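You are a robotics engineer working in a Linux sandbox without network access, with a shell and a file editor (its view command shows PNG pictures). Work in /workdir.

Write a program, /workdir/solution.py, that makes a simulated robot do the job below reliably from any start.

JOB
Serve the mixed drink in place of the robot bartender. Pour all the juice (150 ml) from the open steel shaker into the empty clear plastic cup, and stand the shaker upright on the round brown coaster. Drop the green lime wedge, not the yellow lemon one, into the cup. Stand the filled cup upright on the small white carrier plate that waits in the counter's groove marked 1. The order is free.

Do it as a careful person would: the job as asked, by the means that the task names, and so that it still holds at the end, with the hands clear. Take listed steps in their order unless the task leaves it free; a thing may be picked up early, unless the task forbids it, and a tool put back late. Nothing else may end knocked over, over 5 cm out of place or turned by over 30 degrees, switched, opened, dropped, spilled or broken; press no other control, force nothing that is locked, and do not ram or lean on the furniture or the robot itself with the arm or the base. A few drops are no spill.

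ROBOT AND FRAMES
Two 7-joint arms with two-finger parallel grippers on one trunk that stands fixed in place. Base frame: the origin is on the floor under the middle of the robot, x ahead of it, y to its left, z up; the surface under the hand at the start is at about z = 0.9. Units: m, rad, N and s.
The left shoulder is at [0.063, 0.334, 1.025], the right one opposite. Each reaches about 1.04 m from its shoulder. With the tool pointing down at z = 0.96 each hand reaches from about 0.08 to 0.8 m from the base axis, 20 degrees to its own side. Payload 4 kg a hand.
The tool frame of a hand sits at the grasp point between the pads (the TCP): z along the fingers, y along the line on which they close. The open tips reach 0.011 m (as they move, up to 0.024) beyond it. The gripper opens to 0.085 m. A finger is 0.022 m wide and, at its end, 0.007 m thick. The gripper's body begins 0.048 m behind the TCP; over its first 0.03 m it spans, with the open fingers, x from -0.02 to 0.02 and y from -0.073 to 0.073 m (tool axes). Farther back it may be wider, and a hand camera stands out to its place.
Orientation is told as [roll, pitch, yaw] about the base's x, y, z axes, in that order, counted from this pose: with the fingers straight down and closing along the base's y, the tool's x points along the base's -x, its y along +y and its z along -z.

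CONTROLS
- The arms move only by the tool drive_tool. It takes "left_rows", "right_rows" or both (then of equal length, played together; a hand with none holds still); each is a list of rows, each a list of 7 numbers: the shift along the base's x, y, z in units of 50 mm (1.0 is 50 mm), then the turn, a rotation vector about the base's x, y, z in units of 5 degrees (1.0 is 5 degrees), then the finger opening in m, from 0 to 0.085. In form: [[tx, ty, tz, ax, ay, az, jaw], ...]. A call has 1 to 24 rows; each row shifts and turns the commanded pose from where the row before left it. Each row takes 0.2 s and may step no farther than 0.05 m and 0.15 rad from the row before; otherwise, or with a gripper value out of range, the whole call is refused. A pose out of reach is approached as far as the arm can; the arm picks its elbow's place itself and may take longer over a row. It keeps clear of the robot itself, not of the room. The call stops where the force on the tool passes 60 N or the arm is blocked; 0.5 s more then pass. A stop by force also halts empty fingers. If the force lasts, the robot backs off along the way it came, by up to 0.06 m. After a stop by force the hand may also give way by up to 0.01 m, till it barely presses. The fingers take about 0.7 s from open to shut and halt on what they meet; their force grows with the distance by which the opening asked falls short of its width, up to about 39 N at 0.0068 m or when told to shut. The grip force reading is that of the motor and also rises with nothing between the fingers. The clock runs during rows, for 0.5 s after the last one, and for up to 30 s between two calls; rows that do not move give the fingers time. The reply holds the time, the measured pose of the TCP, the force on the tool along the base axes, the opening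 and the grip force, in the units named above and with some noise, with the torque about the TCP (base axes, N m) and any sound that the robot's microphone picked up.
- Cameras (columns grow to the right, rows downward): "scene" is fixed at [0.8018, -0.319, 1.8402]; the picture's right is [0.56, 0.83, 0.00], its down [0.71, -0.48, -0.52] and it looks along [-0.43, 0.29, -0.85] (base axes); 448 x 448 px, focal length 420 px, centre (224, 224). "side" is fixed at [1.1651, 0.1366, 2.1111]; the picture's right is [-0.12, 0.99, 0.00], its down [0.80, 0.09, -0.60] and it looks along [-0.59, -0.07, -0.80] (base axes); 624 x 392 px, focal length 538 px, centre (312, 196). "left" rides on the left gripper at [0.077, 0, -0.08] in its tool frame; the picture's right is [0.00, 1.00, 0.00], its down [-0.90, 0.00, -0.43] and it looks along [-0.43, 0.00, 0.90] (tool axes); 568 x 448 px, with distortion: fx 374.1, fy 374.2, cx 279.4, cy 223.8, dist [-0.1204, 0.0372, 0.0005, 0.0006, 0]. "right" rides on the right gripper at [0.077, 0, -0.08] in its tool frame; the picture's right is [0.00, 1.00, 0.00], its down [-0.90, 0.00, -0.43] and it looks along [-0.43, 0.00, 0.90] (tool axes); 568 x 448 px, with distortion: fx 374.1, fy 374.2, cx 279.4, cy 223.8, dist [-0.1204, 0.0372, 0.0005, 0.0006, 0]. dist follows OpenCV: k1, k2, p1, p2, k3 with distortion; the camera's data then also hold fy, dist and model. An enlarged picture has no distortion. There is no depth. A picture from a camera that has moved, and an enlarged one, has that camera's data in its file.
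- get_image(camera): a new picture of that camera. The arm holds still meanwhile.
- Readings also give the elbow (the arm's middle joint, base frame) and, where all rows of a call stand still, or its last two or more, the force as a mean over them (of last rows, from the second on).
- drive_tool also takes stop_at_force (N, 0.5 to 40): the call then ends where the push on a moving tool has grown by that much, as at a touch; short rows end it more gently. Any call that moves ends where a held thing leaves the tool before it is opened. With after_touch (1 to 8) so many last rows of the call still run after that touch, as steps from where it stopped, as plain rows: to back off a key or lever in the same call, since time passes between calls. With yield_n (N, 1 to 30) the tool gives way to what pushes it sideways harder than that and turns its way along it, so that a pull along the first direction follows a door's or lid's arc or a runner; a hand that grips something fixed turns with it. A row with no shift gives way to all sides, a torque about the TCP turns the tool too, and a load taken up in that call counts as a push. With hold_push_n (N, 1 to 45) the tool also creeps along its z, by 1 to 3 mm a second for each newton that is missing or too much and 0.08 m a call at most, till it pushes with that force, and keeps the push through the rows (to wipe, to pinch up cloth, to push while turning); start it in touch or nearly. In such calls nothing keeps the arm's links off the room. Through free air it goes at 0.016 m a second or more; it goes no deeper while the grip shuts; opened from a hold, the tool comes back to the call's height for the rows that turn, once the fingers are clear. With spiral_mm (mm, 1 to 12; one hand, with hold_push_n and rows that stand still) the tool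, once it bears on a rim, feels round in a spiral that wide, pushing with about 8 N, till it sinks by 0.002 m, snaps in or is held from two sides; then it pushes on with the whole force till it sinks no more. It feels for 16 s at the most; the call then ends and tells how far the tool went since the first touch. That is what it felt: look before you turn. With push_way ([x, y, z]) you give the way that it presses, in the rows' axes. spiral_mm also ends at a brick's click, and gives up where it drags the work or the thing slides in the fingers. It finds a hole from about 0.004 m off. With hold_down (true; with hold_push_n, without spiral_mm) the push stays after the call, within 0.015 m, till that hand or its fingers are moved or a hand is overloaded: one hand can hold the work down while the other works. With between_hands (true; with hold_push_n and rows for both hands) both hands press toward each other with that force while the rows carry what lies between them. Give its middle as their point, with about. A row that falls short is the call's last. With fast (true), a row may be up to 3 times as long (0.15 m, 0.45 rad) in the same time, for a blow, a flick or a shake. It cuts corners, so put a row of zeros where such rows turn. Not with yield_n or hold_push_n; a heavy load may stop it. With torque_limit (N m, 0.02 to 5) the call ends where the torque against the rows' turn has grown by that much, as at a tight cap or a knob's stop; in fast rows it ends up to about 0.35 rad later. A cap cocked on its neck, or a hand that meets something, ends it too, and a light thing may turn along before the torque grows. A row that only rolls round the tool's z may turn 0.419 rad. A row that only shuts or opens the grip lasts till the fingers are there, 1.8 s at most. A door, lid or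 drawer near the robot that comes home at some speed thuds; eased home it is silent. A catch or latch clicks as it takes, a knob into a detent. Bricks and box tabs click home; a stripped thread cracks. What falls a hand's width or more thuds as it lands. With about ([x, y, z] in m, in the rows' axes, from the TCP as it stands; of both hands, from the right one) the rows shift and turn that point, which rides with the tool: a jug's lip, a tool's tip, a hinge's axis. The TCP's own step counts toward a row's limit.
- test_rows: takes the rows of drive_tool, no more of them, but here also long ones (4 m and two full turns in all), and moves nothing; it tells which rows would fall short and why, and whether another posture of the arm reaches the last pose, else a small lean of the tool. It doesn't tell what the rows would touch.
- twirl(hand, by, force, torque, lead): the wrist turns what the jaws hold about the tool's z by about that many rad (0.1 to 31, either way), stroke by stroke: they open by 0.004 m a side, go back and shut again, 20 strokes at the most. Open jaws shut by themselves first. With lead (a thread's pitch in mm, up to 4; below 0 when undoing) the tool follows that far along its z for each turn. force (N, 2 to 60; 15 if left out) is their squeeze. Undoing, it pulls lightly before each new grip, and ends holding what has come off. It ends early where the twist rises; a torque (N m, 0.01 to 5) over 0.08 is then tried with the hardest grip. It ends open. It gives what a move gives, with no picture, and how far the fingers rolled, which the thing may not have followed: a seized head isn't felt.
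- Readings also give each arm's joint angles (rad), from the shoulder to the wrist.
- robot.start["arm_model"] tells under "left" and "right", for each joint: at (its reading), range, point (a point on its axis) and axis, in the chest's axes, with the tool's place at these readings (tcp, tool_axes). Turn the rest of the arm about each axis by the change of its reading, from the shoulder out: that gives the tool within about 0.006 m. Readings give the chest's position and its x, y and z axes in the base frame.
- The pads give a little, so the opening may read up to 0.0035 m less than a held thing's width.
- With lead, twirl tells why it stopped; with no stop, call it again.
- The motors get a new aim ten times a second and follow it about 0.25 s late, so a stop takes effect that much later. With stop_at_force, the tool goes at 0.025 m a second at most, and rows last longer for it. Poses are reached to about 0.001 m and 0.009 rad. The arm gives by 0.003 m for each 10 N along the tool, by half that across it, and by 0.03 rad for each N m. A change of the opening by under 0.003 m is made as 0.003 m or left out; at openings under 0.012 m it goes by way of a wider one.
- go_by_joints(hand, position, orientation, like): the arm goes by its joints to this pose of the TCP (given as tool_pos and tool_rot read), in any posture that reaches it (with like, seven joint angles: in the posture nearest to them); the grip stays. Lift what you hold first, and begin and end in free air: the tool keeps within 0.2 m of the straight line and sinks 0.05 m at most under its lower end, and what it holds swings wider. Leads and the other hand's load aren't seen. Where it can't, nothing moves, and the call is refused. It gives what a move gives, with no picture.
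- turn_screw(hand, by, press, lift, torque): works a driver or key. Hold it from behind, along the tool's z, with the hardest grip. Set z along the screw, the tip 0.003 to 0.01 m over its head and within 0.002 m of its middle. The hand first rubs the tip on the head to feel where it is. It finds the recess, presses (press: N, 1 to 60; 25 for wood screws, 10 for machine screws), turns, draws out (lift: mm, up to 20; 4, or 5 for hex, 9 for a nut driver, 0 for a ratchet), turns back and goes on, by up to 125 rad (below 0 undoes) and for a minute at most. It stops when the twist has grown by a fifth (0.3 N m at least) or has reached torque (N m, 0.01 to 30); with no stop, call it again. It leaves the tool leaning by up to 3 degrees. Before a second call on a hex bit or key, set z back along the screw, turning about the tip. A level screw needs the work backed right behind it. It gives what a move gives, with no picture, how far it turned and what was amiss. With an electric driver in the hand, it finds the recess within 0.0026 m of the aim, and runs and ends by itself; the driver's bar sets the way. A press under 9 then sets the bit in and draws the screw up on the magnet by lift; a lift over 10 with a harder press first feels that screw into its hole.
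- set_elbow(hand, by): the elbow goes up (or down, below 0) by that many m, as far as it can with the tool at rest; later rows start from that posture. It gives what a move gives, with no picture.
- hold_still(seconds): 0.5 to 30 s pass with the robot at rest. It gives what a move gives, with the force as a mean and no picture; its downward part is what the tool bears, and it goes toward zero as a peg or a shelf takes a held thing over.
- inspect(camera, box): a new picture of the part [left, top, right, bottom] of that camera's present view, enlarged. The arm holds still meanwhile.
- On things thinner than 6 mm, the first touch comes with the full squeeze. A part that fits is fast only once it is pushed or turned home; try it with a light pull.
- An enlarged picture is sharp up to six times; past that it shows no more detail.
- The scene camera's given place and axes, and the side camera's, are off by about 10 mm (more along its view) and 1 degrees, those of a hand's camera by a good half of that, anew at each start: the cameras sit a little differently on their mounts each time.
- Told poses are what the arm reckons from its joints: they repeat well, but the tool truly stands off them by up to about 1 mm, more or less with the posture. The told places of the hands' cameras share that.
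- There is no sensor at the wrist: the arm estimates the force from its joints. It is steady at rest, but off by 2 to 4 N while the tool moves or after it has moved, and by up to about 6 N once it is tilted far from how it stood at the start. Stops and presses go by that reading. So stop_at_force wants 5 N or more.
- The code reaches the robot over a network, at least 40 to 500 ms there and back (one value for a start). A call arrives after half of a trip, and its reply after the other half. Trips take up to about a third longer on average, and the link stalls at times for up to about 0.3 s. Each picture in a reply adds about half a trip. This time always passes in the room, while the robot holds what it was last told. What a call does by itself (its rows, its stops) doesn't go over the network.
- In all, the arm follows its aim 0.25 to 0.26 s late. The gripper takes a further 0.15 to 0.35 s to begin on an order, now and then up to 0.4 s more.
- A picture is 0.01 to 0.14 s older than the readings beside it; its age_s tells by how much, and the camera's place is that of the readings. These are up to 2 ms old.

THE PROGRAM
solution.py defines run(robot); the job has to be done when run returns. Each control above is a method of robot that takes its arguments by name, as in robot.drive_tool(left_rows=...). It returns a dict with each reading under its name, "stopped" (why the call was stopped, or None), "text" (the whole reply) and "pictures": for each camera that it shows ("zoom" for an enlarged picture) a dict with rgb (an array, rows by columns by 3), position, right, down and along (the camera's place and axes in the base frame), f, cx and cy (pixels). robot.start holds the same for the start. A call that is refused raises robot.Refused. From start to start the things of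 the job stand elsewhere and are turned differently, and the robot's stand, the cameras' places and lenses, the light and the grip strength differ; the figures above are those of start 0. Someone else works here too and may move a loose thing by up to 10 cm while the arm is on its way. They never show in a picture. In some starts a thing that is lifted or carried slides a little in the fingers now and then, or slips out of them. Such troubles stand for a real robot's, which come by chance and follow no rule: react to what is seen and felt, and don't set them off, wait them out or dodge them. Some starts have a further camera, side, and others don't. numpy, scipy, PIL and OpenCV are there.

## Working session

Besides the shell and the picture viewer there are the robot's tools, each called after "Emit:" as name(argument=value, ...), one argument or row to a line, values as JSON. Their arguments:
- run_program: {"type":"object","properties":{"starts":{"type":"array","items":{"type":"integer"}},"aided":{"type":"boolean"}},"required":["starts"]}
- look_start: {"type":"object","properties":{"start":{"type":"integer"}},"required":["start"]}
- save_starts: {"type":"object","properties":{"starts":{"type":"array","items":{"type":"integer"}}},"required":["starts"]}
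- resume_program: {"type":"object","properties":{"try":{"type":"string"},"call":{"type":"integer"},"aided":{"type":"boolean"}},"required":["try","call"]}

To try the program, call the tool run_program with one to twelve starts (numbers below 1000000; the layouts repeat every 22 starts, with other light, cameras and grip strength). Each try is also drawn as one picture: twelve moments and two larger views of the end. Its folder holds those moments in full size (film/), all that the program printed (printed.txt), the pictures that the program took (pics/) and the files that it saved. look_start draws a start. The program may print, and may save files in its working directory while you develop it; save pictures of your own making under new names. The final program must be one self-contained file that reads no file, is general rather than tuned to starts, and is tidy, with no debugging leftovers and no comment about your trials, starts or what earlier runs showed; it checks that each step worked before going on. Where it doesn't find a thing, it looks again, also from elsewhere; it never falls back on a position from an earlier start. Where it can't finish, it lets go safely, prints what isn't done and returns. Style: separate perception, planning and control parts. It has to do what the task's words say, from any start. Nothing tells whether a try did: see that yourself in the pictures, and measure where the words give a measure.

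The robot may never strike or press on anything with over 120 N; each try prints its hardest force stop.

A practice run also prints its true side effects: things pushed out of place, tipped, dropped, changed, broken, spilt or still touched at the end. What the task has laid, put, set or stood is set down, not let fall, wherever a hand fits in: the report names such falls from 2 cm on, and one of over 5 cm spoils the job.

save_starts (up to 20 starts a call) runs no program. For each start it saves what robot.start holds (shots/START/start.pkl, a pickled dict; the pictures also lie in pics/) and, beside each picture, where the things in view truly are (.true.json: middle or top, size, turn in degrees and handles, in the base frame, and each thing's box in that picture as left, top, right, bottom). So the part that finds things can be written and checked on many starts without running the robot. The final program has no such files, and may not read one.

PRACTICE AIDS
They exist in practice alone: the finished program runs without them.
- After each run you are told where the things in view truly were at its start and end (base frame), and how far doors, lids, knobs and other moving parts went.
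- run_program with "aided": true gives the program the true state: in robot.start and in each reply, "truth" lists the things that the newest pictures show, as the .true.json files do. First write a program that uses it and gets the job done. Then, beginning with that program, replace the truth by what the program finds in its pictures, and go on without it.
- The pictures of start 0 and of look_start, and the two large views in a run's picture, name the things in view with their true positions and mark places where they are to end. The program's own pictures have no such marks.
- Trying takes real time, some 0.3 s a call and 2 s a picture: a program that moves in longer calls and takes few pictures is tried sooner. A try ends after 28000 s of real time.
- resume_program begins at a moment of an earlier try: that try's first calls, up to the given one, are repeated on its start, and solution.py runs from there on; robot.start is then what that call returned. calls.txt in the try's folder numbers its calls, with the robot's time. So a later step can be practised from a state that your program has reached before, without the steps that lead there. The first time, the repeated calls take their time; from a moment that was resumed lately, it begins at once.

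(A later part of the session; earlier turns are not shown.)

Emit:
run_program(
  starts=[1,4,5,6,7,8,9,10],
  aided=true,
)

```text
start 1: the program ran to its end; ended at 201 s after 102 calls; force stops 0; side effects: none; picture: runs/012_start1/film.png
truly, at the start (base frame, m): left steel shaker middle [0.483, 0.134, 0.982], turned -142.0 degrees; clear plastic cup middle [0.383, -0.033, 0.947], turned 101.0 degrees; coaster middle [0.406, 0.376, 0.903], turned 174.0 degrees; lime wedge middle [0.609, -0.047, 0.91], turned 176.0 degrees; first lane plate top [0.461, -0.27, 0.886], turned -90.0 degrees; left steel shaker clip middle [0.407, 0.158, 1.039], turned to 50.0 degrees (shut 0.0, open 50.0); left steel shaker lid middle [0.518, 0.09, 1.115], turned to 95.0 degrees (shut 0.0, open 105.0); first lane carrier middle [0.479, -0.272, 0.885], slid to 0.9 (shut 0.0, open 0.9)
truly, at the end (base frame, m): left steel shaker middle [0.406, 0.377, 0.988], turned -109.0 degrees; clear plastic cup middle [0.463, -0.269, 0.933], turned 62.0 degrees; coaster middle [0.407, 0.376, 0.903], turned 174.0 degrees; lime wedge middle [0.46, -0.267, 0.897], turned 66.0 degrees; first lane plate top [0.462, -0.27, 0.886], turned -90.0 degrees; left steel shaker lid middle [0.459, 0.358, 1.121], turned to 94.8 degrees (shut 0.0, open 105.0); left steel shaker clip middle [0.329, 0.355, 1.045], turned to 50.0 degrees (shut 0.0, open 50.0)
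truly, parts that move: left steel shaker clip turns from 0 (shut) to 50 (open) degrees: 50 at the start, 50 to 50 on the way, 50 at the end; left steel shaker lid turns from 0 (shut) to 105 (open) degrees: 95 at the start, 94.8 to 95 on the way, 94.8 at the end; first lane carrier slides from 0 (shut) to 900 (open) mm: 900 at the start, 898.7 to 900 on the way, 898.8 at the end

start 4: the program ran to its end; ended at 52 s after 27 calls; force stops 0; side effects: none; picture: runs/012_start4/film.png
truly, at the start (base frame, m): left steel shaker middle [0.496, 0.07, 0.982], turned 158.0 degrees; clear plastic cup middle [0.415, -0.077, 0.947], turned -157.0 degrees; coaster middle [0.592, 0.389, 0.903], turned -161.0 degrees; lime wedge middle [0.62, 0.14, 0.91], turned 120.0 degrees; first lane plate top [0.411, -0.319, 0.886], turned -90.0 degrees; left steel shaker lid middle [0.474, 0.018, 1.115], turned to 95.0 degrees (shut 0.0, open 105.0); left steel shaker clip middle [0.478, 0.147, 1.039], turned to 50.0 degrees (shut 0.0, open 50.0); first lane carrier middle [0.429, -0.322, 0.885], slid to 0.9 (shut 0.0, open 0.9)
truly, at the end (base frame, m): left steel shaker middle [0.496, 0.07, 0.982], turned 158.0 degrees; clear plastic cup middle [0.415, -0.077, 0.947], turned -157.0 degrees; coaster middle [0.592, 0.389, 0.903], turned -161.0 degrees; lime wedge middle [0.339, 0.098, 0.905], turned -157.0 degrees; first lane plate top [0.411, -0.319, 0.886], turned -90.0 degrees; left steel shaker clip middle [0.478, 0.147, 1.039], turned to 50.0 degrees (shut 0.0, open 50.0); left steel shaker lid middle [0.474, 0.018, 1.115], turned to 95.0 degrees (shut 0.0, open 105.0); lemon wedge middle [0.692, 0.1, 0.912], turned -90.0 degrees
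truly, parts that move: left steel shaker lid turns from 0 (shut) to 105 (open) degrees: 95 at the start, 95 to 95 on the way, 95 at the end; left steel shaker clip turns from 0 (shut) to 50 (open) degrees: 50 at the start, 50 to 50 on the way, 50 at the end; first lane carrier slides from 0 (shut) to 900 (open) mm: 900 at the start, 900 to 900 on the way, 900 at the end
24 STOP stopped in row 13 (left hand): the held thing left the tool; the commanded pose is now the measured one
TROUBLE the left arm was stopped: stopped in row 13 (left hand): the held thing left the tool; the commanded pose is now the measured one

start 5: the program ran to its end; ended at 52 s after 27 calls; force stops 0; side effects: none; picture: runs/012_start5/film.png
truly, at the start (base frame, m): left steel shaker middle [0.423, 0.107, 0.982], turned -95.0 degrees; clear plastic cup middle [0.4, -0.155, 0.947], turned -90.0 degrees; coaster middle [0.602, 0.392, 0.903], turned -2.0 degrees; lime wedge middle [0.441, 0.002, 0.91], turned 120.0 degrees; first lane plate top [0.461, -0.27, 0.886], turned -90.0 degrees; left steel shaker lid middle [0.479, 0.102, 1.115], turned to 95.0 degrees (shut 0.0, open 105.0); left steel shaker clip middle [0.354, 0.067, 1.039], turned to 50.0 degrees (shut 0.0, open 50.0); first lane carrier middle [0.479, -0.272, 0.885], slid to 0.9 (shut 0.0, open 0.9); lemon wedge middle [0.6, 0.045, 0.912], turned -90.0 degrees
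truly, at the end (base frame, m): left steel shaker middle [0.423, 0.107, 0.982], turned -95.0 degrees; clear plastic cup middle [0.4, -0.155, 0.947], turned -90.0 degrees; coaster middle [0.602, 0.392, 0.903], turned -2.0 degrees; lime wedge middle [0.42, -0.07, 0.907], turned 6.0 degrees; first lane plate top [0.461, -0.27, 0.886], turned -90.0 degrees; left steel shaker clip middle [0.354, 0.067, 1.039], turned to 50.0 degrees (shut 0.0, open 50.0); left steel shaker lid middle [0.479, 0.102, 1.115], turned to 95.0 degrees (shut 0.0, open 105.0); first lane carrier middle [0.479, -0.272, 0.885], slid to 0.9 (shut 0.0, open 0.9); lemon wedge middle [0.6, 0.045, 0.912], turned -90.0 degrees
truly, parts that move: left steel shaker lid turns from 0 (shut) to 105 (open) degrees: 95 at the start, 95 to 95 on the way, 95 at the end; left steel shaker clip turns from 0 (shut) to 50 (open) degrees: 50 at the start, 50 to 50 on the way, 50 at the end; first lane carrier slides from 0 (shut) to 900 (open) mm: 900 at the start, 900 to 900 on the way, 900 at the end
24 STOP stopped in row 8 (right hand): the held thing left the tool; the commanded pose is now the measured one
TROUBLE the right arm was stopped: stopped in row 8 (right hand): the held thing left the tool; the commanded pose is now the measured one

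start 6: the program ran to its end; ended at 213 s after 103 calls; force stops 0; side effects: none; picture: runs/012_start6/film.png
truly, at the start (base frame, m): left steel shaker middle [0.495, -0.014, 0.982], turned -17.0 degrees; clear plastic cup middle [0.407, -0.157, 0.947], turned 171.0 degrees; coaster middle [0.585, 0.218, 0.903], turned 140.0 degrees; lime wedge middle [0.668, -0.041, 0.91], turned 180.0 degrees; first lane plate top [0.511, -0.37, 0.886], turned -90.0 degrees; left steel shaker lid middle [0.511, 0.04, 1.115], turned to 95.0 degrees (shut 0.0, open 105.0); left steel shaker clip middle [0.52, -0.089, 1.039], turned to 50.0 degrees (shut 0.0, open 50.0); first lane carrier middle [0.529, -0.372, 0.885], slid to 0.9 (shut 0.0, open 0.9)
truly, at the end (base frame, m): left steel shaker middle [0.58, 0.215, 0.988], turned 89.0 degrees; clear plastic cup middle [0.514, -0.37, 0.933], turned 126.0 degrees; coaster middle [0.584, 0.219, 0.903], turned 140.0 degrees; lime wedge middle [0.504, -0.366, 0.899], turned 61.0 degrees; first lane plate top [0.512, -0.37, 0.886], turned -90.0 degrees
truly, parts that move: left steel shaker lid turns from 0 (shut) to 105 (open) degrees: 95 at the start, 94.9 to 95 on the way, 95 at the end; left steel shaker clip turns from 0 (shut) to 50 (open) degrees: 50 at the start, 50 to 50 on the way, 50 at the end; first lane carrier slides from 0 (shut) to 900 (open) mm: 900 at the start, 899.2 to 900 on the way, 899.2 at the end

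start 7: the program ran to its end; ended at 199 s after 102 calls; force stops 0; side effects: none; picture: runs/012_start7/film.png
truly, at the start (base frame, m): left steel shaker middle [0.355, 0.227, 0.982], turned -63.0 degrees; clear plastic cup middle [0.295, -0.066, 0.947], turned 11.0 degrees; coaster middle [0.459, 0.439, 0.903], turned 104.0 degrees; lime wedge middle [0.6, 0.05, 0.91], turned -57.0 degrees; first lane plate top [0.461, -0.32, 0.886], turned -90.0 degrees; left steel shaker lid middle [0.405, 0.253, 1.115], turned to 95.0 degrees (shut 0.0, open 105.0); left steel shaker clip middle [0.318, 0.157, 1.039], turned to 50.0 degrees (shut 0.0, open 50.0); first lane carrier middle [0.479, -0.322, 0.885], slid to 0.9 (shut 0.0, open 0.9); lemon wedge middle [0.6, 0.138, 0.912], turned -90.0 degrees
truly, at the end (base frame, m): left steel shaker middle [0.459, 0.44, 0.988], turned 119.0 degrees; clear plastic cup middle [0.462, -0.319, 0.933], turned -44.0 degrees; coaster middle [0.458, 0.439, 0.903], turned 104.0 degrees; lime wedge middle [0.475, -0.319, 0.907], turned -97.0 degrees; first lane plate top [0.462, -0.32, 0.886], turned -90.0 degrees; left steel shaker lid middle [0.409, 0.412, 1.121], turned to 96.0 degrees (shut 0.0, open 105.0); left steel shaker clip middle [0.493, 0.512, 1.045], turned to 50.0 degrees (shut 0.0, open 50.0)
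truly, parts that move: left steel shaker lid turns from 0 (shut) to 105 (open) degrees: 95 at the start, 95 to 96 on the way, 96 at the end; left steel shaker clip turns from 0 (shut) to 50 (open) degrees: 50 at the start, 50 to 50 on the way, 50 at the end; first lane carrier slides from 0 (shut) to 900 (open) mm: 900 at the start, 899.2 to 900 on the way, 899.2 at the end

start 8: the program ran to its end; ended at 237 s after 103 calls; force stops 0; side effects: none; picture: runs/012_start8/film.png
truly, at the start (base frame, m): left steel shaker middle [0.218, 0.055, 0.982], turned -73.0 degrees; clear plastic cup middle [0.241, -0.11, 0.947], turned -12.0 degrees; coaster middle [0.449, 0.215, 0.903], turned 12.0 degrees; lime wedge middle [0.347, -0.027, 0.91], turned -153.0 degrees; first lane plate top [0.411, -0.319, 0.886], turned -90.0 degrees; left steel shaker lid middle [0.272, 0.071, 1.115], turned to 95.0 degrees (shut 0.0, open 105.0); left steel shaker clip middle [0.17, -0.009, 1.039], turned to 50.0 degrees (shut 0.0, open 50.0); lemon wedge middle [0.409, 0.1, 0.912], turned -90.0 degrees; first lane carrier middle [0.429, -0.322, 0.885], slid to 0.9 (shut 0.0, open 0.9)
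truly, at the end (base frame, m): left steel shaker middle [0.449, 0.213, 0.988], turned 18.0 degrees; clear plastic cup middle [0.411, -0.32, 0.933], turned -33.0 degrees; coaster middle [0.448, 0.214, 0.903], turned 12.0 degrees; lime wedge middle [0.412, -0.312, 0.897], turned 4.0 degrees; first lane plate top [0.411, -0.32, 0.886], turned -90.0 degrees; left steel shaker lid middle [0.432, 0.267, 1.121], turned to 94.9 degrees (shut 0.0, open 105.0)
truly, parts that move: left steel shaker lid turns from 0 (shut) to 105 (open) degrees: 95 at the start, 94.8 to 95 on the way, 94.9 at the end; left steel shaker clip turns from 0 (shut) to 50 (open) degrees: 50 at the start, 50 to 50 on the way, 50 at the end; first lane carrier slides from 0 (shut) to 900 (open) mm: 900 at the start, 899.9 to 900 on the way, 899.9 at the end

start 9: the program ran to its end; ended at 119 s after 57 calls; force stops 0; side effects: shaker left tipped; shaker left is still touched; picture: runs/012_start9/film.png
truly, at the start (base frame, m): left steel shaker middle [0.354, 0.26, 0.982], turned -14.0 degrees; clear plastic cup middle [0.373, -0.012, 0.947], turned 45.0 degrees; coaster middle [0.29, 0.495, 0.903], turned -138.0 degrees; lime wedge middle [0.605, 0.036, 0.91], turned 104.0 degrees; first lane plate top [0.461, -0.27, 0.886], turned -90.0 degrees; left steel shaker lid middle [0.368, 0.315, 1.115], turned to 95.0 degrees (shut 0.0, open 105.0); left steel shaker clip middle [0.384, 0.187, 1.039], turned to 50.0 degrees (shut 0.0, open 50.0); lemon wedge middle [0.6, 0.28, 0.912], turned -90.0 degrees; first lane carrier middle [0.479, -0.272, 0.885], slid to 0.9 (shut 0.0, open 0.9)
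truly, at the end (base frame, m): left steel shaker middle [0.405, 0.087, 1.045], turned 54.0 degrees; clear plastic cup middle [0.372, -0.014, 0.947], turned 43.0 degrees; coaster middle [0.29, 0.495, 0.903], turned -138.0 degrees; lime wedge middle [0.364, -0.029, 0.919], turned 154.0 degrees; first lane plate top [0.461, -0.27, 0.886], turned -90.0 degrees; left steel shaker clip middle [0.452, 0.022, 1.101], turned to 50.0 degrees (shut 0.0, open 50.0); left steel shaker lid middle [0.305, -0.009, 1.088], turned to 95.0 degrees (shut 0.0, open 105.0); lemon wedge middle [0.6, 0.28, 0.912], turned -90.0 degrees; first lane carrier middle [0.479, -0.272, 0.885], slid to 0.9 (shut 0.0, open 0.9)
truly, parts that move: left steel shaker lid turns from 0 (shut) to 105 (open) degrees: 95 at the start, 95 to 95 on the way, 95 at the end; left steel shaker clip turns from 0 (shut) to 50 (open) degrees: 50 at the start, 50 to 50 on the way, 50 at the end; first lane carrier slides from 0 (shut) to 900 (open) mm: 900 at the start, 900 to 900 on the way, 900 at the end
TROUBLE the left arm was stopped: it fell short

start 10: the program ran to its end; ended at 195 s after 102 calls; force stops 0; side effects: none; picture: runs/012_start10/film.png
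truly, at the start (base frame, m): left steel shaker middle [0.281, 0.104, 0.982], turned -83.0 degrees; clear plastic cup middle [0.378, -0.062, 0.947], turned 163.0 degrees; coaster middle [0.447, 0.247, 0.903], turned -175.0 degrees; lime wedge middle [0.502, -0.007, 0.91], turned 43.0 degrees; first lane plate top [0.461, -0.32, 0.886], turned -90.0 degrees; left steel shaker lid middle [0.337, 0.11, 1.115], turned to 95.0 degrees (shut 0.0, open 105.0); left steel shaker clip middle [0.222, 0.05, 1.039], turned to 50.0 degrees (shut 0.0, open 50.0); lemon wedge middle [0.506, 0.1, 0.912], turned -90.0 degrees; first lane carrier middle [0.479, -0.322, 0.885], slid to 0.9 (shut 0.0, open 0.9)
truly, at the end (base frame, m): left steel shaker middle [0.458, 0.234, 0.988], turned 56.0 degrees; clear plastic cup middle [0.461, -0.318, 0.933], turned 143.0 degrees; coaster middle [0.447, 0.247, 0.903], turned -175.0 degrees; lime wedge middle [0.462, -0.314, 0.898], turned 16.0 degrees; first lane plate top [0.461, -0.32, 0.886], turned -90.0 degrees; left steel shaker lid middle [0.412, 0.265, 1.121], turned to 93.8 degrees (shut 0.0, open 105.0)
truly, parts that move: left steel shaker lid turns from 0 (shut) to 105 (open) degrees: 95 at the start, 93.8 to 95 on the way, 93.8 at the end; left steel shaker clip turns from 0 (shut) to 50 (open) degrees: 50 at the start, 50 to 50 on the way, 50 at the end; first lane carrier slides from 0 (shut) to 900 (open) mm: 900 at the start, 899.6 to 900 on the way, 899.6 at the end
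```

```bash
cd /workdir; ls; wc -l src/* dev/*.py; cat src/p0_shapes.py
```

```text
dev
pics
runs
shots
solution.py
src
start0
  103 src/p0_shapes.py
  352 src/p2_planning.py
   96 src/p3_control.py
  195 src/p4_job.py
   45 dev/base0.py
    7 dev/common.py
   18 dev/e1.py
   23 dev/e2.py
   12 dev/e3.py
   72 dev/e4.py
   14 dev/e5.py
   36 dev/exlib.py
   18 dev/kin0.py
   86 dev/lib0.py
   17 dev/mont.py
    8 dev/mp.py
   23 dev/pl0.py
   47 dev/stub.py
   17 dev/t1.py
   13 dev/t2.py
   14 dev/t3.py
 1216 total
"""Serve a mixed drink: lime into the cup, juice into the cup, shaker onto the coaster, cup onto the carrier.

Shaker and cup are wider than the gripper, so each is pinched by its wall at the rim.
The parts of this file: geometry and shapes, perception, planning, control, and the job itself.
"""
from collections import namedtuple
from itertools import product

import cv2
import numpy as np
from scipy import ndimage
from scipy.spatial.transform import Rotation

# ======================================================================================================
# Geometry and shapes
# ======================================================================================================

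DEG = np.pi / 180
X, Y, Z = np.eye(3)
HANDS = ("left", "right")
SIDE = {"left": 1, "right": -1}
OTHER = {"left": "right", "right": "left"}


def frame(rotation=np.eye(3), position=(0, 0, 0)):
    """A pose as a 4 x 4 matrix, or a stack of them."""
    rotation, position = np.asarray(rotation, float), np.asarray(position, float)
    pose = np.zeros(np.broadcast_shapes(rotation.shape[:-2], position.shape[:-1]) + (4, 4))
    pose[..., :3, :3], pose[..., :3, 3], pose[..., 3, 3] = rotation, position, 1
    return pose


def shift(vector):
    return frame(position=vector)


def turn(axis, angle):
    return frame(Rotation.from_rotvec(np.multiply.outer(angle, axis)).as_matrix())


def inverse(pose):
    return np.linalg.inv(pose)


def carried(pose, points):
    """Points given in a pose's frame, told in its parent's frame."""
    return np.asarray(points) @ np.swapaxes(pose[..., :3, :3], -1, -2) + pose[..., None, :3, 3]


def turn_between(first, second):
    return Rotation.from_matrix(second[..., :3, :3] @ np.swapaxes(first[..., :3, :3], -1, -2)).as_rotvec()


def heading(angle):
    return np.stack([np.cos(angle), np.sin(angle), np.zeros_like(angle, float)], -1)


def bearing(vector):
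    return np.arctan2(vector[1], vector[0])


def length(vectors):
    return np.linalg.norm(vectors, axis=-1)


def unit(vectors):
    return vectors / np.maximum(length(vectors), 1e-12)[..., None]


def wrapped(angle):
    return (angle + np.pi) % (2 * np.pi) - np.pi


def eased(share):
    return share * share * (3 - 2 * share)


def apart(first, second):
    """The level distance between two poses."""
    return length(first[:2, 3] - second[:2, 3])


# Every thing's frame has its origin in the middle of its foot and z up. The shaker's x points to the hinge
# of its lid, a wedge's x runs along it, and the plate's x runs up the groove, toward the carrier's guard.
COUNTER_Z = 0.9
COASTER_RADIUS, COASTER_HEIGHT = 0.05, 0.006
PLATE_RADIUS, PLATE_DEPTH = 0.036, 0.014
WEDGE_HEIGHT = 0.022
Vessel = namedtuple("Vessel", "height rim foot wall taper")
SHAKER = Vessel(height=0.164, rim=0.050, foot=0.052, wall=0.049, taper=0.0)
CUP = Vessel(height=0.093, rim=0.045, foot=0.033, wall=0.0413, taper=13 * DEG)
VESSELS = {"shaker": SHAKER, "cup": CUP}
LID = shift([0.062, 0, 0.215]) @ turn(Y, 95 * DEG)
LID_RADIUS = 0.053
CLIP = turn(Z, 218 * DEG) @ shift([0.054, 0, 0.125]) @ turn(Y, 50 * DEG)
CLIP_LENGTH = 0.05

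FINGERS_DOWN = frame(np.diag([-1.0, 1.0, -1.0]))
FINGERTIP = 0.024
WRIST = 0.309
HAND_CAMERA = np.array([0.077, 0, -0.08])
JAW_OPEN = 0.085
```

```bash
cd /workdir; cat src/p2_planning.py
```

```text
# ======================================================================================================
# Planning
# ======================================================================================================

Cylinder = namedtuple("Cylinder", "start end radius")
Route = namedtuple("Route", "legs cost note", defaults=(0.0, None))
Plan = namedtuple("Plan", "legs cost note joints")


class ArmModel:
    """Kinematics of one arm, for many postures at once."""

    def __init__(self, model, chest):
        self.rest = np.array(model["at"])
        self.low, self.high = np.array(model["range"]).T
        self.points = carried(chest, model["point"])
        self.axes = unit(np.array(model["axis"]) @ chest[:3, :3].T)
        self.tool = chest @ frame(Rotation.from_matrix(np.array(model["tool_axes"]).T).as_matrix(), model["tcp"])
        self.shoulder = self.points[1]

    def forward(self, joints):
        """Tool poses, joint points and joint axes for rows of joint angles."""
        link = np.tile(np.eye(4), (len(joints), 1, 1))
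        points, axes = [], []
        for point, axis, angles in zip(self.points, self.axes, (joints - self.rest).T):
            points.append(link[:, :3, :3] @ point + link[:, :3, 3])
            axes.append(link[:, :3, :3] @ axis)
            link = link @ turn(axis, angles)
            link[:, :3, 3] = points[-1] - link[:, :3, :3] @ point
        return link @ self.tool, np.stack(points, 1), np.stack(axes, 1)

    def step(self, joints, goals):
        """Follow the tool to nearby poses with the least joint motion, as the arm itself does."""
        for _ in range(3):
            tool, points, axes = self.forward(joints)
            error = np.hstack([goals[:, :3, 3] - tool[:, :3, 3], 0.3 * turn_between(tool, goals)])
            rates = np.concatenate([np.cross(axes, tool[:, None, :3, 3] - points), 0.3 * axes], 2)
            normal = rates.transpose(0, 2, 1) @ rates + 1e-4 * np.eye(6)
            joints = joints + (rates @ np.linalg.solve(normal, error[..., None]))[..., 0]
        return joints, points, length(error)


def hand_balls(jaw):
    """Balls (x, y, z, radius) that cover the gripper, its camera and the wrist, in the tool frame."""
    balls = [(0.08, 0, -0.101, 0.022), (-0.04, 0, -0.095, 0.018), (-0.04, 0, -0.113, 0.018), (0, 0, -0.07, 0.025)]
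    balls += [(0, 0, z, 0.043) for z in np.arange(-0.125, -WRIST, -0.04)]
    for side in (-1, 1):
        balls += [(0, side * (jaw / 2 + 0.004), 0.012, 0.012), (0, side * (jaw / 2 + 0.012), -0.025, 0.02),
                  (0, side * 0.05, -0.065, 0.023), (0.063, side * 0.028, -0.155, 0.024)]
    return np.array(balls)


def load_balls(name, hold):
    """Balls that cover a held thing, in the tool frame."""
    if name not in VESSELS:
        return np.c_[carried(hold, [(x, 0, 0.012) for x in (-0.018, 0, 0.018)]), np.full(3, 0.012)]
    vessel, ring = VESSELS[name], heading(np.arange(8) * 45 * DEG)
    points = [ring * (np.interp(z, [0, vessel.height], [vessel.foot, vessel.rim]) - 0.008) + z * Z
              for z in np.linspace(0.012, vessel.height - 0.012, 4)]
    if name == "shaker":
        points += [carried(LID, ring * LID_RADIUS), carried(CLIP, [CLIP_LENGTH * Z])]
    points = carried(hold, np.vstack(points))
    return np.c_[points, np.full(len(points), 0.012)]


def solids(name, pose):
    """Cylinders that cover a thing."""
    def rod(place, low, high, radius):
        return Cylinder(*carried(place, [low * Z, high * Z]), radius)

    if name == "shaker":
        return [rod(pose, 0, SHAKER.height, 0.056), rod(pose @ LID, -0.015, 0.008, LID_RADIUS + 0.012),
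                rod(pose @ CLIP, 0, CLIP_LENGTH, 0.016), rod(pose @ shift(0.05 * X), 0.06, SHAKER.height, 0.02)]
    if name == "cup":
        return [rod(pose, 0, CUP.height, CUP.rim)]
    if name in ("lime", "lemon"):
        return [rod(pose @ shift(0.01 * Z) @ turn(Y, 90 * DEG), -0.03, 0.03, 0.014)]
    return []


def arm_solids(model, joints):
    """Cylinders that cover an arm at rest."""
    (tool,), (points,), _ = model.forward(np.array([joints]))
    tip, palm, flange = carried(tool, [FINGERTIP * Z, -0.05 * Z, -0.17 * Z])
    return [Cylinder(points[1], points[3], 0.07), Cylinder(points[3], points[5], 0.07),
            Cylinder(points[5] - 0.05 * tool[:3, 2], tip, 0.06), Cylinder(flange, palm, 0.1)]


def gap(points, obstacles):
    """The distance of points from the nearest obstacle."""
    nearest = np.full(points.shape[:-1], 1.0)
    for start, end, radius in obstacles:
        offset = points - (start + end) / 2
        along = offset @ unit(end - start)
        out = np.sqrt(np.maximum(np.einsum("...i,...i", offset, offset) - along ** 2, 0)) - radius
        over = np.abs(along) - length(end - start) / 2
        distance = np.hypot(np.maximum(out, 0), np.maximum(over, 0)) + np.minimum(np.maximum(out, over), 0)
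        nearest = np.minimum(nearest, distance)
    return nearest


def choose(model, joints, routes, balls, obstacles, target):
    """The best route that the arm can follow within its joint limits and clear of the obstacles, or None.

    The target is what the route leads to: it counts as an obstacle on the first leg alone.
    """
    if not routes:
        return None
    paths = [np.concatenate(route.legs) for route in routes]
    sizes, first_legs = np.array([(len(path), len(route.legs[0])) for path, route in zip(paths, routes)]).T
    radii = np.r_[balls[:, 3], np.full(8, 0.052)]
    postures, history = np.tile(joints, (len(paths), 1)), []
    travel, slack, room = np.zeros(len(paths)), np.ones(len(paths)), np.ones(len(paths))
    strain, alive = np.zeros(len(paths)), np.ones(len(paths), bool)
    for index in range(sizes.max()):
        going = np.flatnonzero(alive & (sizes > index))
        if not len(going):
            break
        goals = np.array([paths[k][index] for k in going])
        reached, points, miss = model.step(postures[going], goals)
        links = [points[:, a] + share * (points[:, a + 2] - points[:, a])
                 for a, shares in ((1, (0.5, 0.75, 1)), (3, (0.2, 0.4, 0.6, 0.8, 1))) for share in shares]
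        centres = np.concatenate([carried(goals, balls[:, :3]), np.stack(links, 1)], 1)
        over_counter = centres[..., 2] - COUNTER_Z + np.where(radii > 0.015, 0, 0.04)
        from_target = gap(centres, target) + (index >= first_legs[going, None])
        room[going] = (np.minimum.reduce([gap(centres, obstacles), over_counter, from_target]) - radii).min(1)
        slack[going] = np.minimum(reached - model.low, model.high - reached).min(1)
        if index == 0:
            least_slack, least_room = min(0.02, slack[0] - 0.02), min(0.006, room[0] - 0.003)
        jump = np.abs(reached - postures[going]).max(1)
        alive[going] = (miss < 0.002) & (jump < 0.6) & (slack[going] > least_slack) & (room[going] > least_room)
        tight = np.maximum(1 - slack[going] / 0.25, 0) ** 2 + np.maximum(1 - room[going] / 0.04, 0) ** 2
        strain[going] = np.maximum(strain[going], min(index / 5, 1) * tight + np.maximum(jump - 0.3, 0))
        travel[going] += jump
        postures[going] = reached
        history.append(postures.copy())
    if not alive.any():
        return None
    costs = np.where(alive, np.array([route.cost for route in routes]) + 2 * strain + 0.1 * travel, np.inf)
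    best = int(np.argmin(costs))
    ends = np.cumsum([len(leg) for leg in routes[best].legs]) - 1
    return Plan(routes[best].legs, costs[best], routes[best].note, [history[end][best] for end in ends])


def yaw_and_lean(pose):
    """Split a tool's orientation into a turn about the vertical and a lean (a level rotation vector) after it."""
    lean = unit(np.cross(-Z, pose[:3, 2])) * np.arccos(np.clip(-pose[2, 2], -1, 1))
    return bearing(Rotation.from_rotvec(-lean).apply(-pose[:3, 0])), lean


def glide(start, goal, laps=0, rise=0.0, swerve=0.0, loaded=False):
    """Tool poses from start to goal, arching up by rise and aside by swerve, with so many extra whole turns.

    A loaded hand's lean turns with it, which keeps a vessel upright; an empty hand's lean changes directly.
    """
    (yaw0, lean0), (yaw1, lean1) = yaw_and_lean(start), yaw_and_lean(goal)
    yaw1 = yaw0 + wrapped(yaw1 - yaw0) + 2 * np.pi * laps
    way = goal[:3, 3] - start[:3, 3]
    extent = max((length(way) + 2 * rise + abs(swerve)) / 0.025, (abs(yaw1 - yaw0) + length(lean1 - lean0)) / 0.12)
    time = np.linspace(0, 1, int(extent) + 3)
    share = eased(time)[:, None]
    yaws = yaw0 + eased(time) * (yaw1 - yaw0)
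    if loaded:
        lean0, lean1 = turn(Z, yaws - yaw0)[:, :3, :3] @ lean0, turn(Z, yaws - yaw1)[:, :3, :3] @ lean1
    poses = frame(Rotation.from_rotvec(lean0 + share * (lean1 - lean0)).as_matrix()) @ turn(Z, yaws) @ FINGERS_DOWN
    swing = WRIST * (poses[:, :3, 2] - start[:3, 2] - share * (goal[:3, 2] - start[:3, 2])) * (1, 1, 0)
    arch = np.sin(np.pi * time)[:, None] * rise * Z + np.sin(np.pi * share) * swerve * unit(np.cross(Z, way))
    poses[:, :3, 3] = start[:3, 3] + share * way + swing + arch
    return poses


def line(start, goal, steps=None):
    """Tool poses on the straight way from start to goal."""
    way, twist = goal[:3, 3] - start[:3, 3], turn_between(start, goal)
    share = np.linspace(0, 1, (steps or int(max(length(way) / 0.02, length(twist) / 0.1)) + 1) + 1)
    return frame(turn(twist, share)[:, :3, :3] @ start[:3, :3], start[:3, 3] + share[:, None] * way)


def raised(pose, height):
    return shift(height * Z) @ pose


def wall_grip(vessel, angle, facing, lean, depth):
    """The tool's pose in a vessel's frame for a pinch of its wall, leaning along the wall toward the camera."""
    on_wall = turn(Z, angle) @ shift([vessel.wall, 0, vessel.height - depth]) @ turn(Y, vessel.taper)
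    return on_wall @ turn(Z, facing * 90 * DEG) @ FINGERS_DOWN @ turn(Y, -lean)


def pouring_pose(cup, spout, direction, tilt, lift=0.0):
    """The shaker's pose when it is tilted toward a direction, with the rim's point at angle spout over the cup."""
    behind = np.interp(tilt / DEG, [60, 90, 110], [0.016, 0.012, 0.004])
    above = np.interp(tilt / DEG, [55, 75], [0.045, 0.025])
    lip = cup[:3, 3] + (CUP.height + above + lift) * Z - behind * heading(direction)
    return shift(lip) @ turn(Z, direction) @ turn(Y, tilt) @ shift([-SHAKER.rim, 0, -SHAKER.height]) @ turn(Z, -spout)


def viewing_pose(target, distance, azimuth, elevation, roll):
    """The tool's pose that shows a target in the hand's picture above the fingers."""
    eye = shift(target) @ turn(Z, azimuth) @ turn(Y, 90 * DEG - elevation) @ shift(distance * Z)
    return eye @ turn(Z, roll) @ FINGERS_DOWN @ turn(Y, 18 * DEG) @ shift(-HAND_CAMERA)


Stance = namedtuple("Stance", "hand pose joints jaw load hold")
Grasp = namedtuple("Grasp", "grip standoff cost spout", defaults=(None,))
READY_TILT, FULL_TILT, READY_LIFT = 55 * DEG, 106 * DEG, 0.07
LIFT = 0.045


def grasps_of(name):
    """Ways to take a thing: the tool's pose in the thing's frame, and a pose to look and close in from."""
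    if name == "shaker":
        sides = ((254 * DEG, 1, 97 * DEG, 0.0), (106 * DEG, -1, 266 * DEG, 0.3))
        grips = [(wall_grip(SHAKER, angle, facing, lean * DEG, 0.016), cost + lean / 7, spout)
                 for (angle, facing, spout, cost), lean in product(sides, (0, 7, 15, 25))]
        return [Grasp(grip, grip @ shift([0.02, 0, -0.095]) @ turn(Y, -8 * DEG), cost, spout)
                for grip, cost, spout in grips]
    if name == "cup":
        grips = [(wall_grip(CUP, angle * DEG, facing, lean * DEG, 0.002), lean / 10)
                 for angle, facing, lean in product(range(0, 360, 30), (1, -1), (0, 20))]
        return [Grasp(grip, grip @ shift([-0.01, 0, -0.085]), cost) for grip, cost in grips]
    grips = [(shift(0.012 * Z) @ turn(Z, end * DEG) @ FINGERS_DOWN @ turn(Y, pitch * DEG) @ turn(X, roll * DEG)
              @ shift(-(0.0145 + 0.0001 * abs(pitch) + 0.0003 * abs(roll)) * Z), abs(pitch) / 25 + abs(roll) / 10)
             for end, pitch, roll in product((0, 180), (0, -15, 15, -30, 30), (0, -10, 10))]
    return [Grasp(grip, raised(grip, 0.085), cost) for grip, cost in grips]


def closing_in(pose, grasp):
    """Tool poses from a grasp's standoff to its grip, the last part along the fingers."""
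    before = pose @ grasp.grip @ shift(-0.05 * Z)
    return np.concatenate([line(pose @ grasp.standoff, before), line(before, pose @ grasp.grip)[1:]])


def pouring_path(cup, spout, direction, hold, first, last):
    tilts = np.linspace(first, last, int(abs(last - first) / (4 * DEG)) + 2)
    return np.array([pouring_pose(cup, spout, direction, tilt) for tilt in tilts]) @ inverse(hold)


class Planner:
    """Chooses grasps, viewpoints and ways among the things on the counter."""

    def __init__(self, start):
        chest = frame(np.array(start["chest axes"]).T, start["chest position"])
        self.models = {hand: ArmModel(start["arm_model"][hand], chest) for hand in HANDS}
        self.trunk = [Cylinder(model.shoulder - 0.3 * Z, model.shoulder + 0.05 * Z, 0.06)
                      for model in self.models.values()]
        self.trunk.append(Cylinder(*carried(chest, [(-0.07, 0, -0.3), (-0.07, 0, 1)]), 0.06))

    def solids_of(self, stance):
        """Cylinders that cover an arm and what it holds."""
        load = solids(stance.load, stance.pose @ stance.hold) if stance.load else []
        return arm_solids(self.models[stance.hand], stance.joints) + load

    def reach(self, stance, goals, obstacles, target=()):
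        """The best way to the beginning of one of the goal routes and on along it."""
        balls = hand_balls(stance.jaw)
        if stance.load:
            balls = np.vstack([balls, load_balls(stance.load, stance.hold)])
        yaw, best = yaw_and_lean(stance.pose)[0], None
        for detours in ([(0, 0), (0.07, 0), (0.15, 0)], list(product((0.03, 0.1, 0.22), (-0.22, -0.11, 0.11, 0.22)))):
            routes = []
            for goal, laps in product(goals, (-1, 0, 1)):
                first = goal.legs[0][0]
                twist = wrapped(yaw_and_lean(first)[0] - yaw) + 2 * np.pi * laps
                if abs(stance.joints[6] - SIDE[stance.hand] * twist) < 4.8:
                    routes += [goal._replace(legs=[glide(stance.pose, first, laps, *detour, stance.load in VESSELS),
                                                   *goal.legs]) for detour in detours]
            plan = choose(self.models[stance.hand], stance.joints, routes, balls, obstacles + self.trunk, target)
            best = cheapest([best, plan])
            if best and best.cost < min(goal.cost for goal in goals) + 2:
                break
        return best

    def withdraw(self, stance, obstacles):
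        """A short straight way for an empty hand, away from what is close to it."""
        across = unit(np.cross(stance.pose[:3, 3] - self.models[stance.hand].shoulder, Z))
        routes = []
        for angle, rise, lean in product(np.arange(12) * 30 * DEG, (0.05, 0.02), (0, 8, 16)):
            goal = frame(turn(across, lean * DEG)[:3, :3] @ stance.pose[:3, :3],
                         stance.pose[:3, 3] + 0.05 * heading(angle) + rise * Z)
            routes.append(Route([line(stance.pose, goal, 5)]))
        return choose(self.models[stance.hand], stance.joints, routes, hand_balls(stance.jaw), obstacles + self.trunk, ())

    def rest(self, stance, obstacles):
        """To the arm's own side, out of the other's way."""
        side = SIDE[stance.hand]
        poses = [shift([x, side * y, 1.24]) @ turn(heading(side * 45 * DEG + 90 * DEG), -lean * DEG)
                 @ turn(Z, side * yaw * DEG) @ FINGERS_DOWN
                 for (x, y), lean, yaw in product(((0.3, 0.66), (0.18, 0.7)), (10, 25), (110, 160, 210))]
        return self.reach(stance, [Route([pose[None]]) for pose in poses], obstacles)

    def look(self, stance, points, distances, elevations, obstacles, screens, shunned=()):
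        """To where the hand's camera sees the points past the screens, turned otherwise than in shunned poses."""
        goals = []
        for distance, azimuth, elevation in product(distances, np.arange(12) * 30 * DEG, elevations):
            for roll in (180, 90, 0, 270) if elevation < 85 else (180,):
                pose = viewing_pose(points.mean(0), distance, azimuth, elevation * DEG, roll * DEG)
                eye = carried(pose, [HAND_CAMERA])
                rays = points + np.linspace(0.03, 1, 30)[:, None, None] * (eye - points)
                hidden = (gap(rays, screens).min(0) < 0).mean()
                alike = sum(max(0, 1 - length(turn_between(pose, other)) / 2.2) for other in shunned)
                if self.within_reach(stance.hand, pose):
                    goals.append(Route([pose[None]], 8 * hidden + 4 * alike))
        return self.reach(stance, sorted(goals, key=lambda goal: goal.cost)[:80], obstacles)

    def within_reach(self, hand, pose):
        return 0.25 < length(carried(pose, [-WRIST * Z])[0] - self.models[hand].shoulder) < 0.725

    def take(self, stance, name, pose, grasps, obstacles):
        """To the standoff of one of the grasps, in to its grip and up again."""
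        goals = [Route([closing_in(pose, grasp), line(pose @ grasp.grip, raised(pose @ grasp.grip, LIFT))],
                       grasp.cost, grasp) for grasp in grasps if self.within_reach(stance.hand, pose @ grasp.grip)]
        return self.reach(stance, goals, obstacles, solids(name, pose))

    def put(self, stance, spots, obstacles):
        """With a vessel to where the camera sees one of the spots past it, then over the spot and down."""
        goals = []
        for spot, yaw in product(spots, np.arange(18) * 20 * DEG):
            down = shift(spot) @ turn(Z, yaw) @ inverse(stance.hold)
            standoff = shift(0.06 * Z - 0.05 * unit(down[:3, 0] * (1, 1, 0))) @ down
            if self.within_reach(stance.hand, down):
                goals.append(Route([line(standoff, raised(down, 0.035)), line(raised(down, 0.035), down)], 0.0, spot))
        return self.reach(stance, goals, obstacles)

    def drop(self, stance, cup, obstacles):
        """With the lime to above the cup, and down into its mouth."""
        across = unit(np.cross(cup[:3, 3] - self.models[stance.hand].shoulder, Z))
        goals = []
        for yaw, lean in product(np.arange(12) * 30 * DEG, (0, 12, 24)):
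            inside = (shift(cup[:3, 3] + (CUP.height - 0.014 + 0.0005 * lean) * Z) @ turn(across, lean * DEG)
                      @ turn(Z, yaw) @ FINGERS_DOWN @ shift(-0.015 * Z))
            goals.append(Route([line(raised(inside, 0.09), inside)], lean / 15))
        return self.reach(stance, goals, obstacles, solids("cup", cup))

    def pour(self, stance, cup, spout, obstacles):
        """With the shaker to above the cup, leaning but short of pouring, then down and through the whole tilt."""
        goals = []
        for direction in np.arange(36) * 10 * DEG:
            path = pouring_path(cup, spout, direction, stance.hold, READY_TILT, FULL_TILT)
            if self.within_reach(stance.hand, path[0]) and self.within_reach(stance.hand, path[-1]):
                goals.append(Route([line(raised(path[0], READY_LIFT), path[0]), path], 0.0, direction))
        return self.reach(stance, goals, obstacles, solids("cup", cup))


def cheapest(plans):
    return min(filter(None, plans), key=lambda plan: plan.cost, default=None)


def after(stance, plan, leg=-1, **changes):
    """The stance at the end of one leg of a plan."""
    return stance._replace(pose=plan.legs[leg][-1], joints=plan.joints[leg], **changes)
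```

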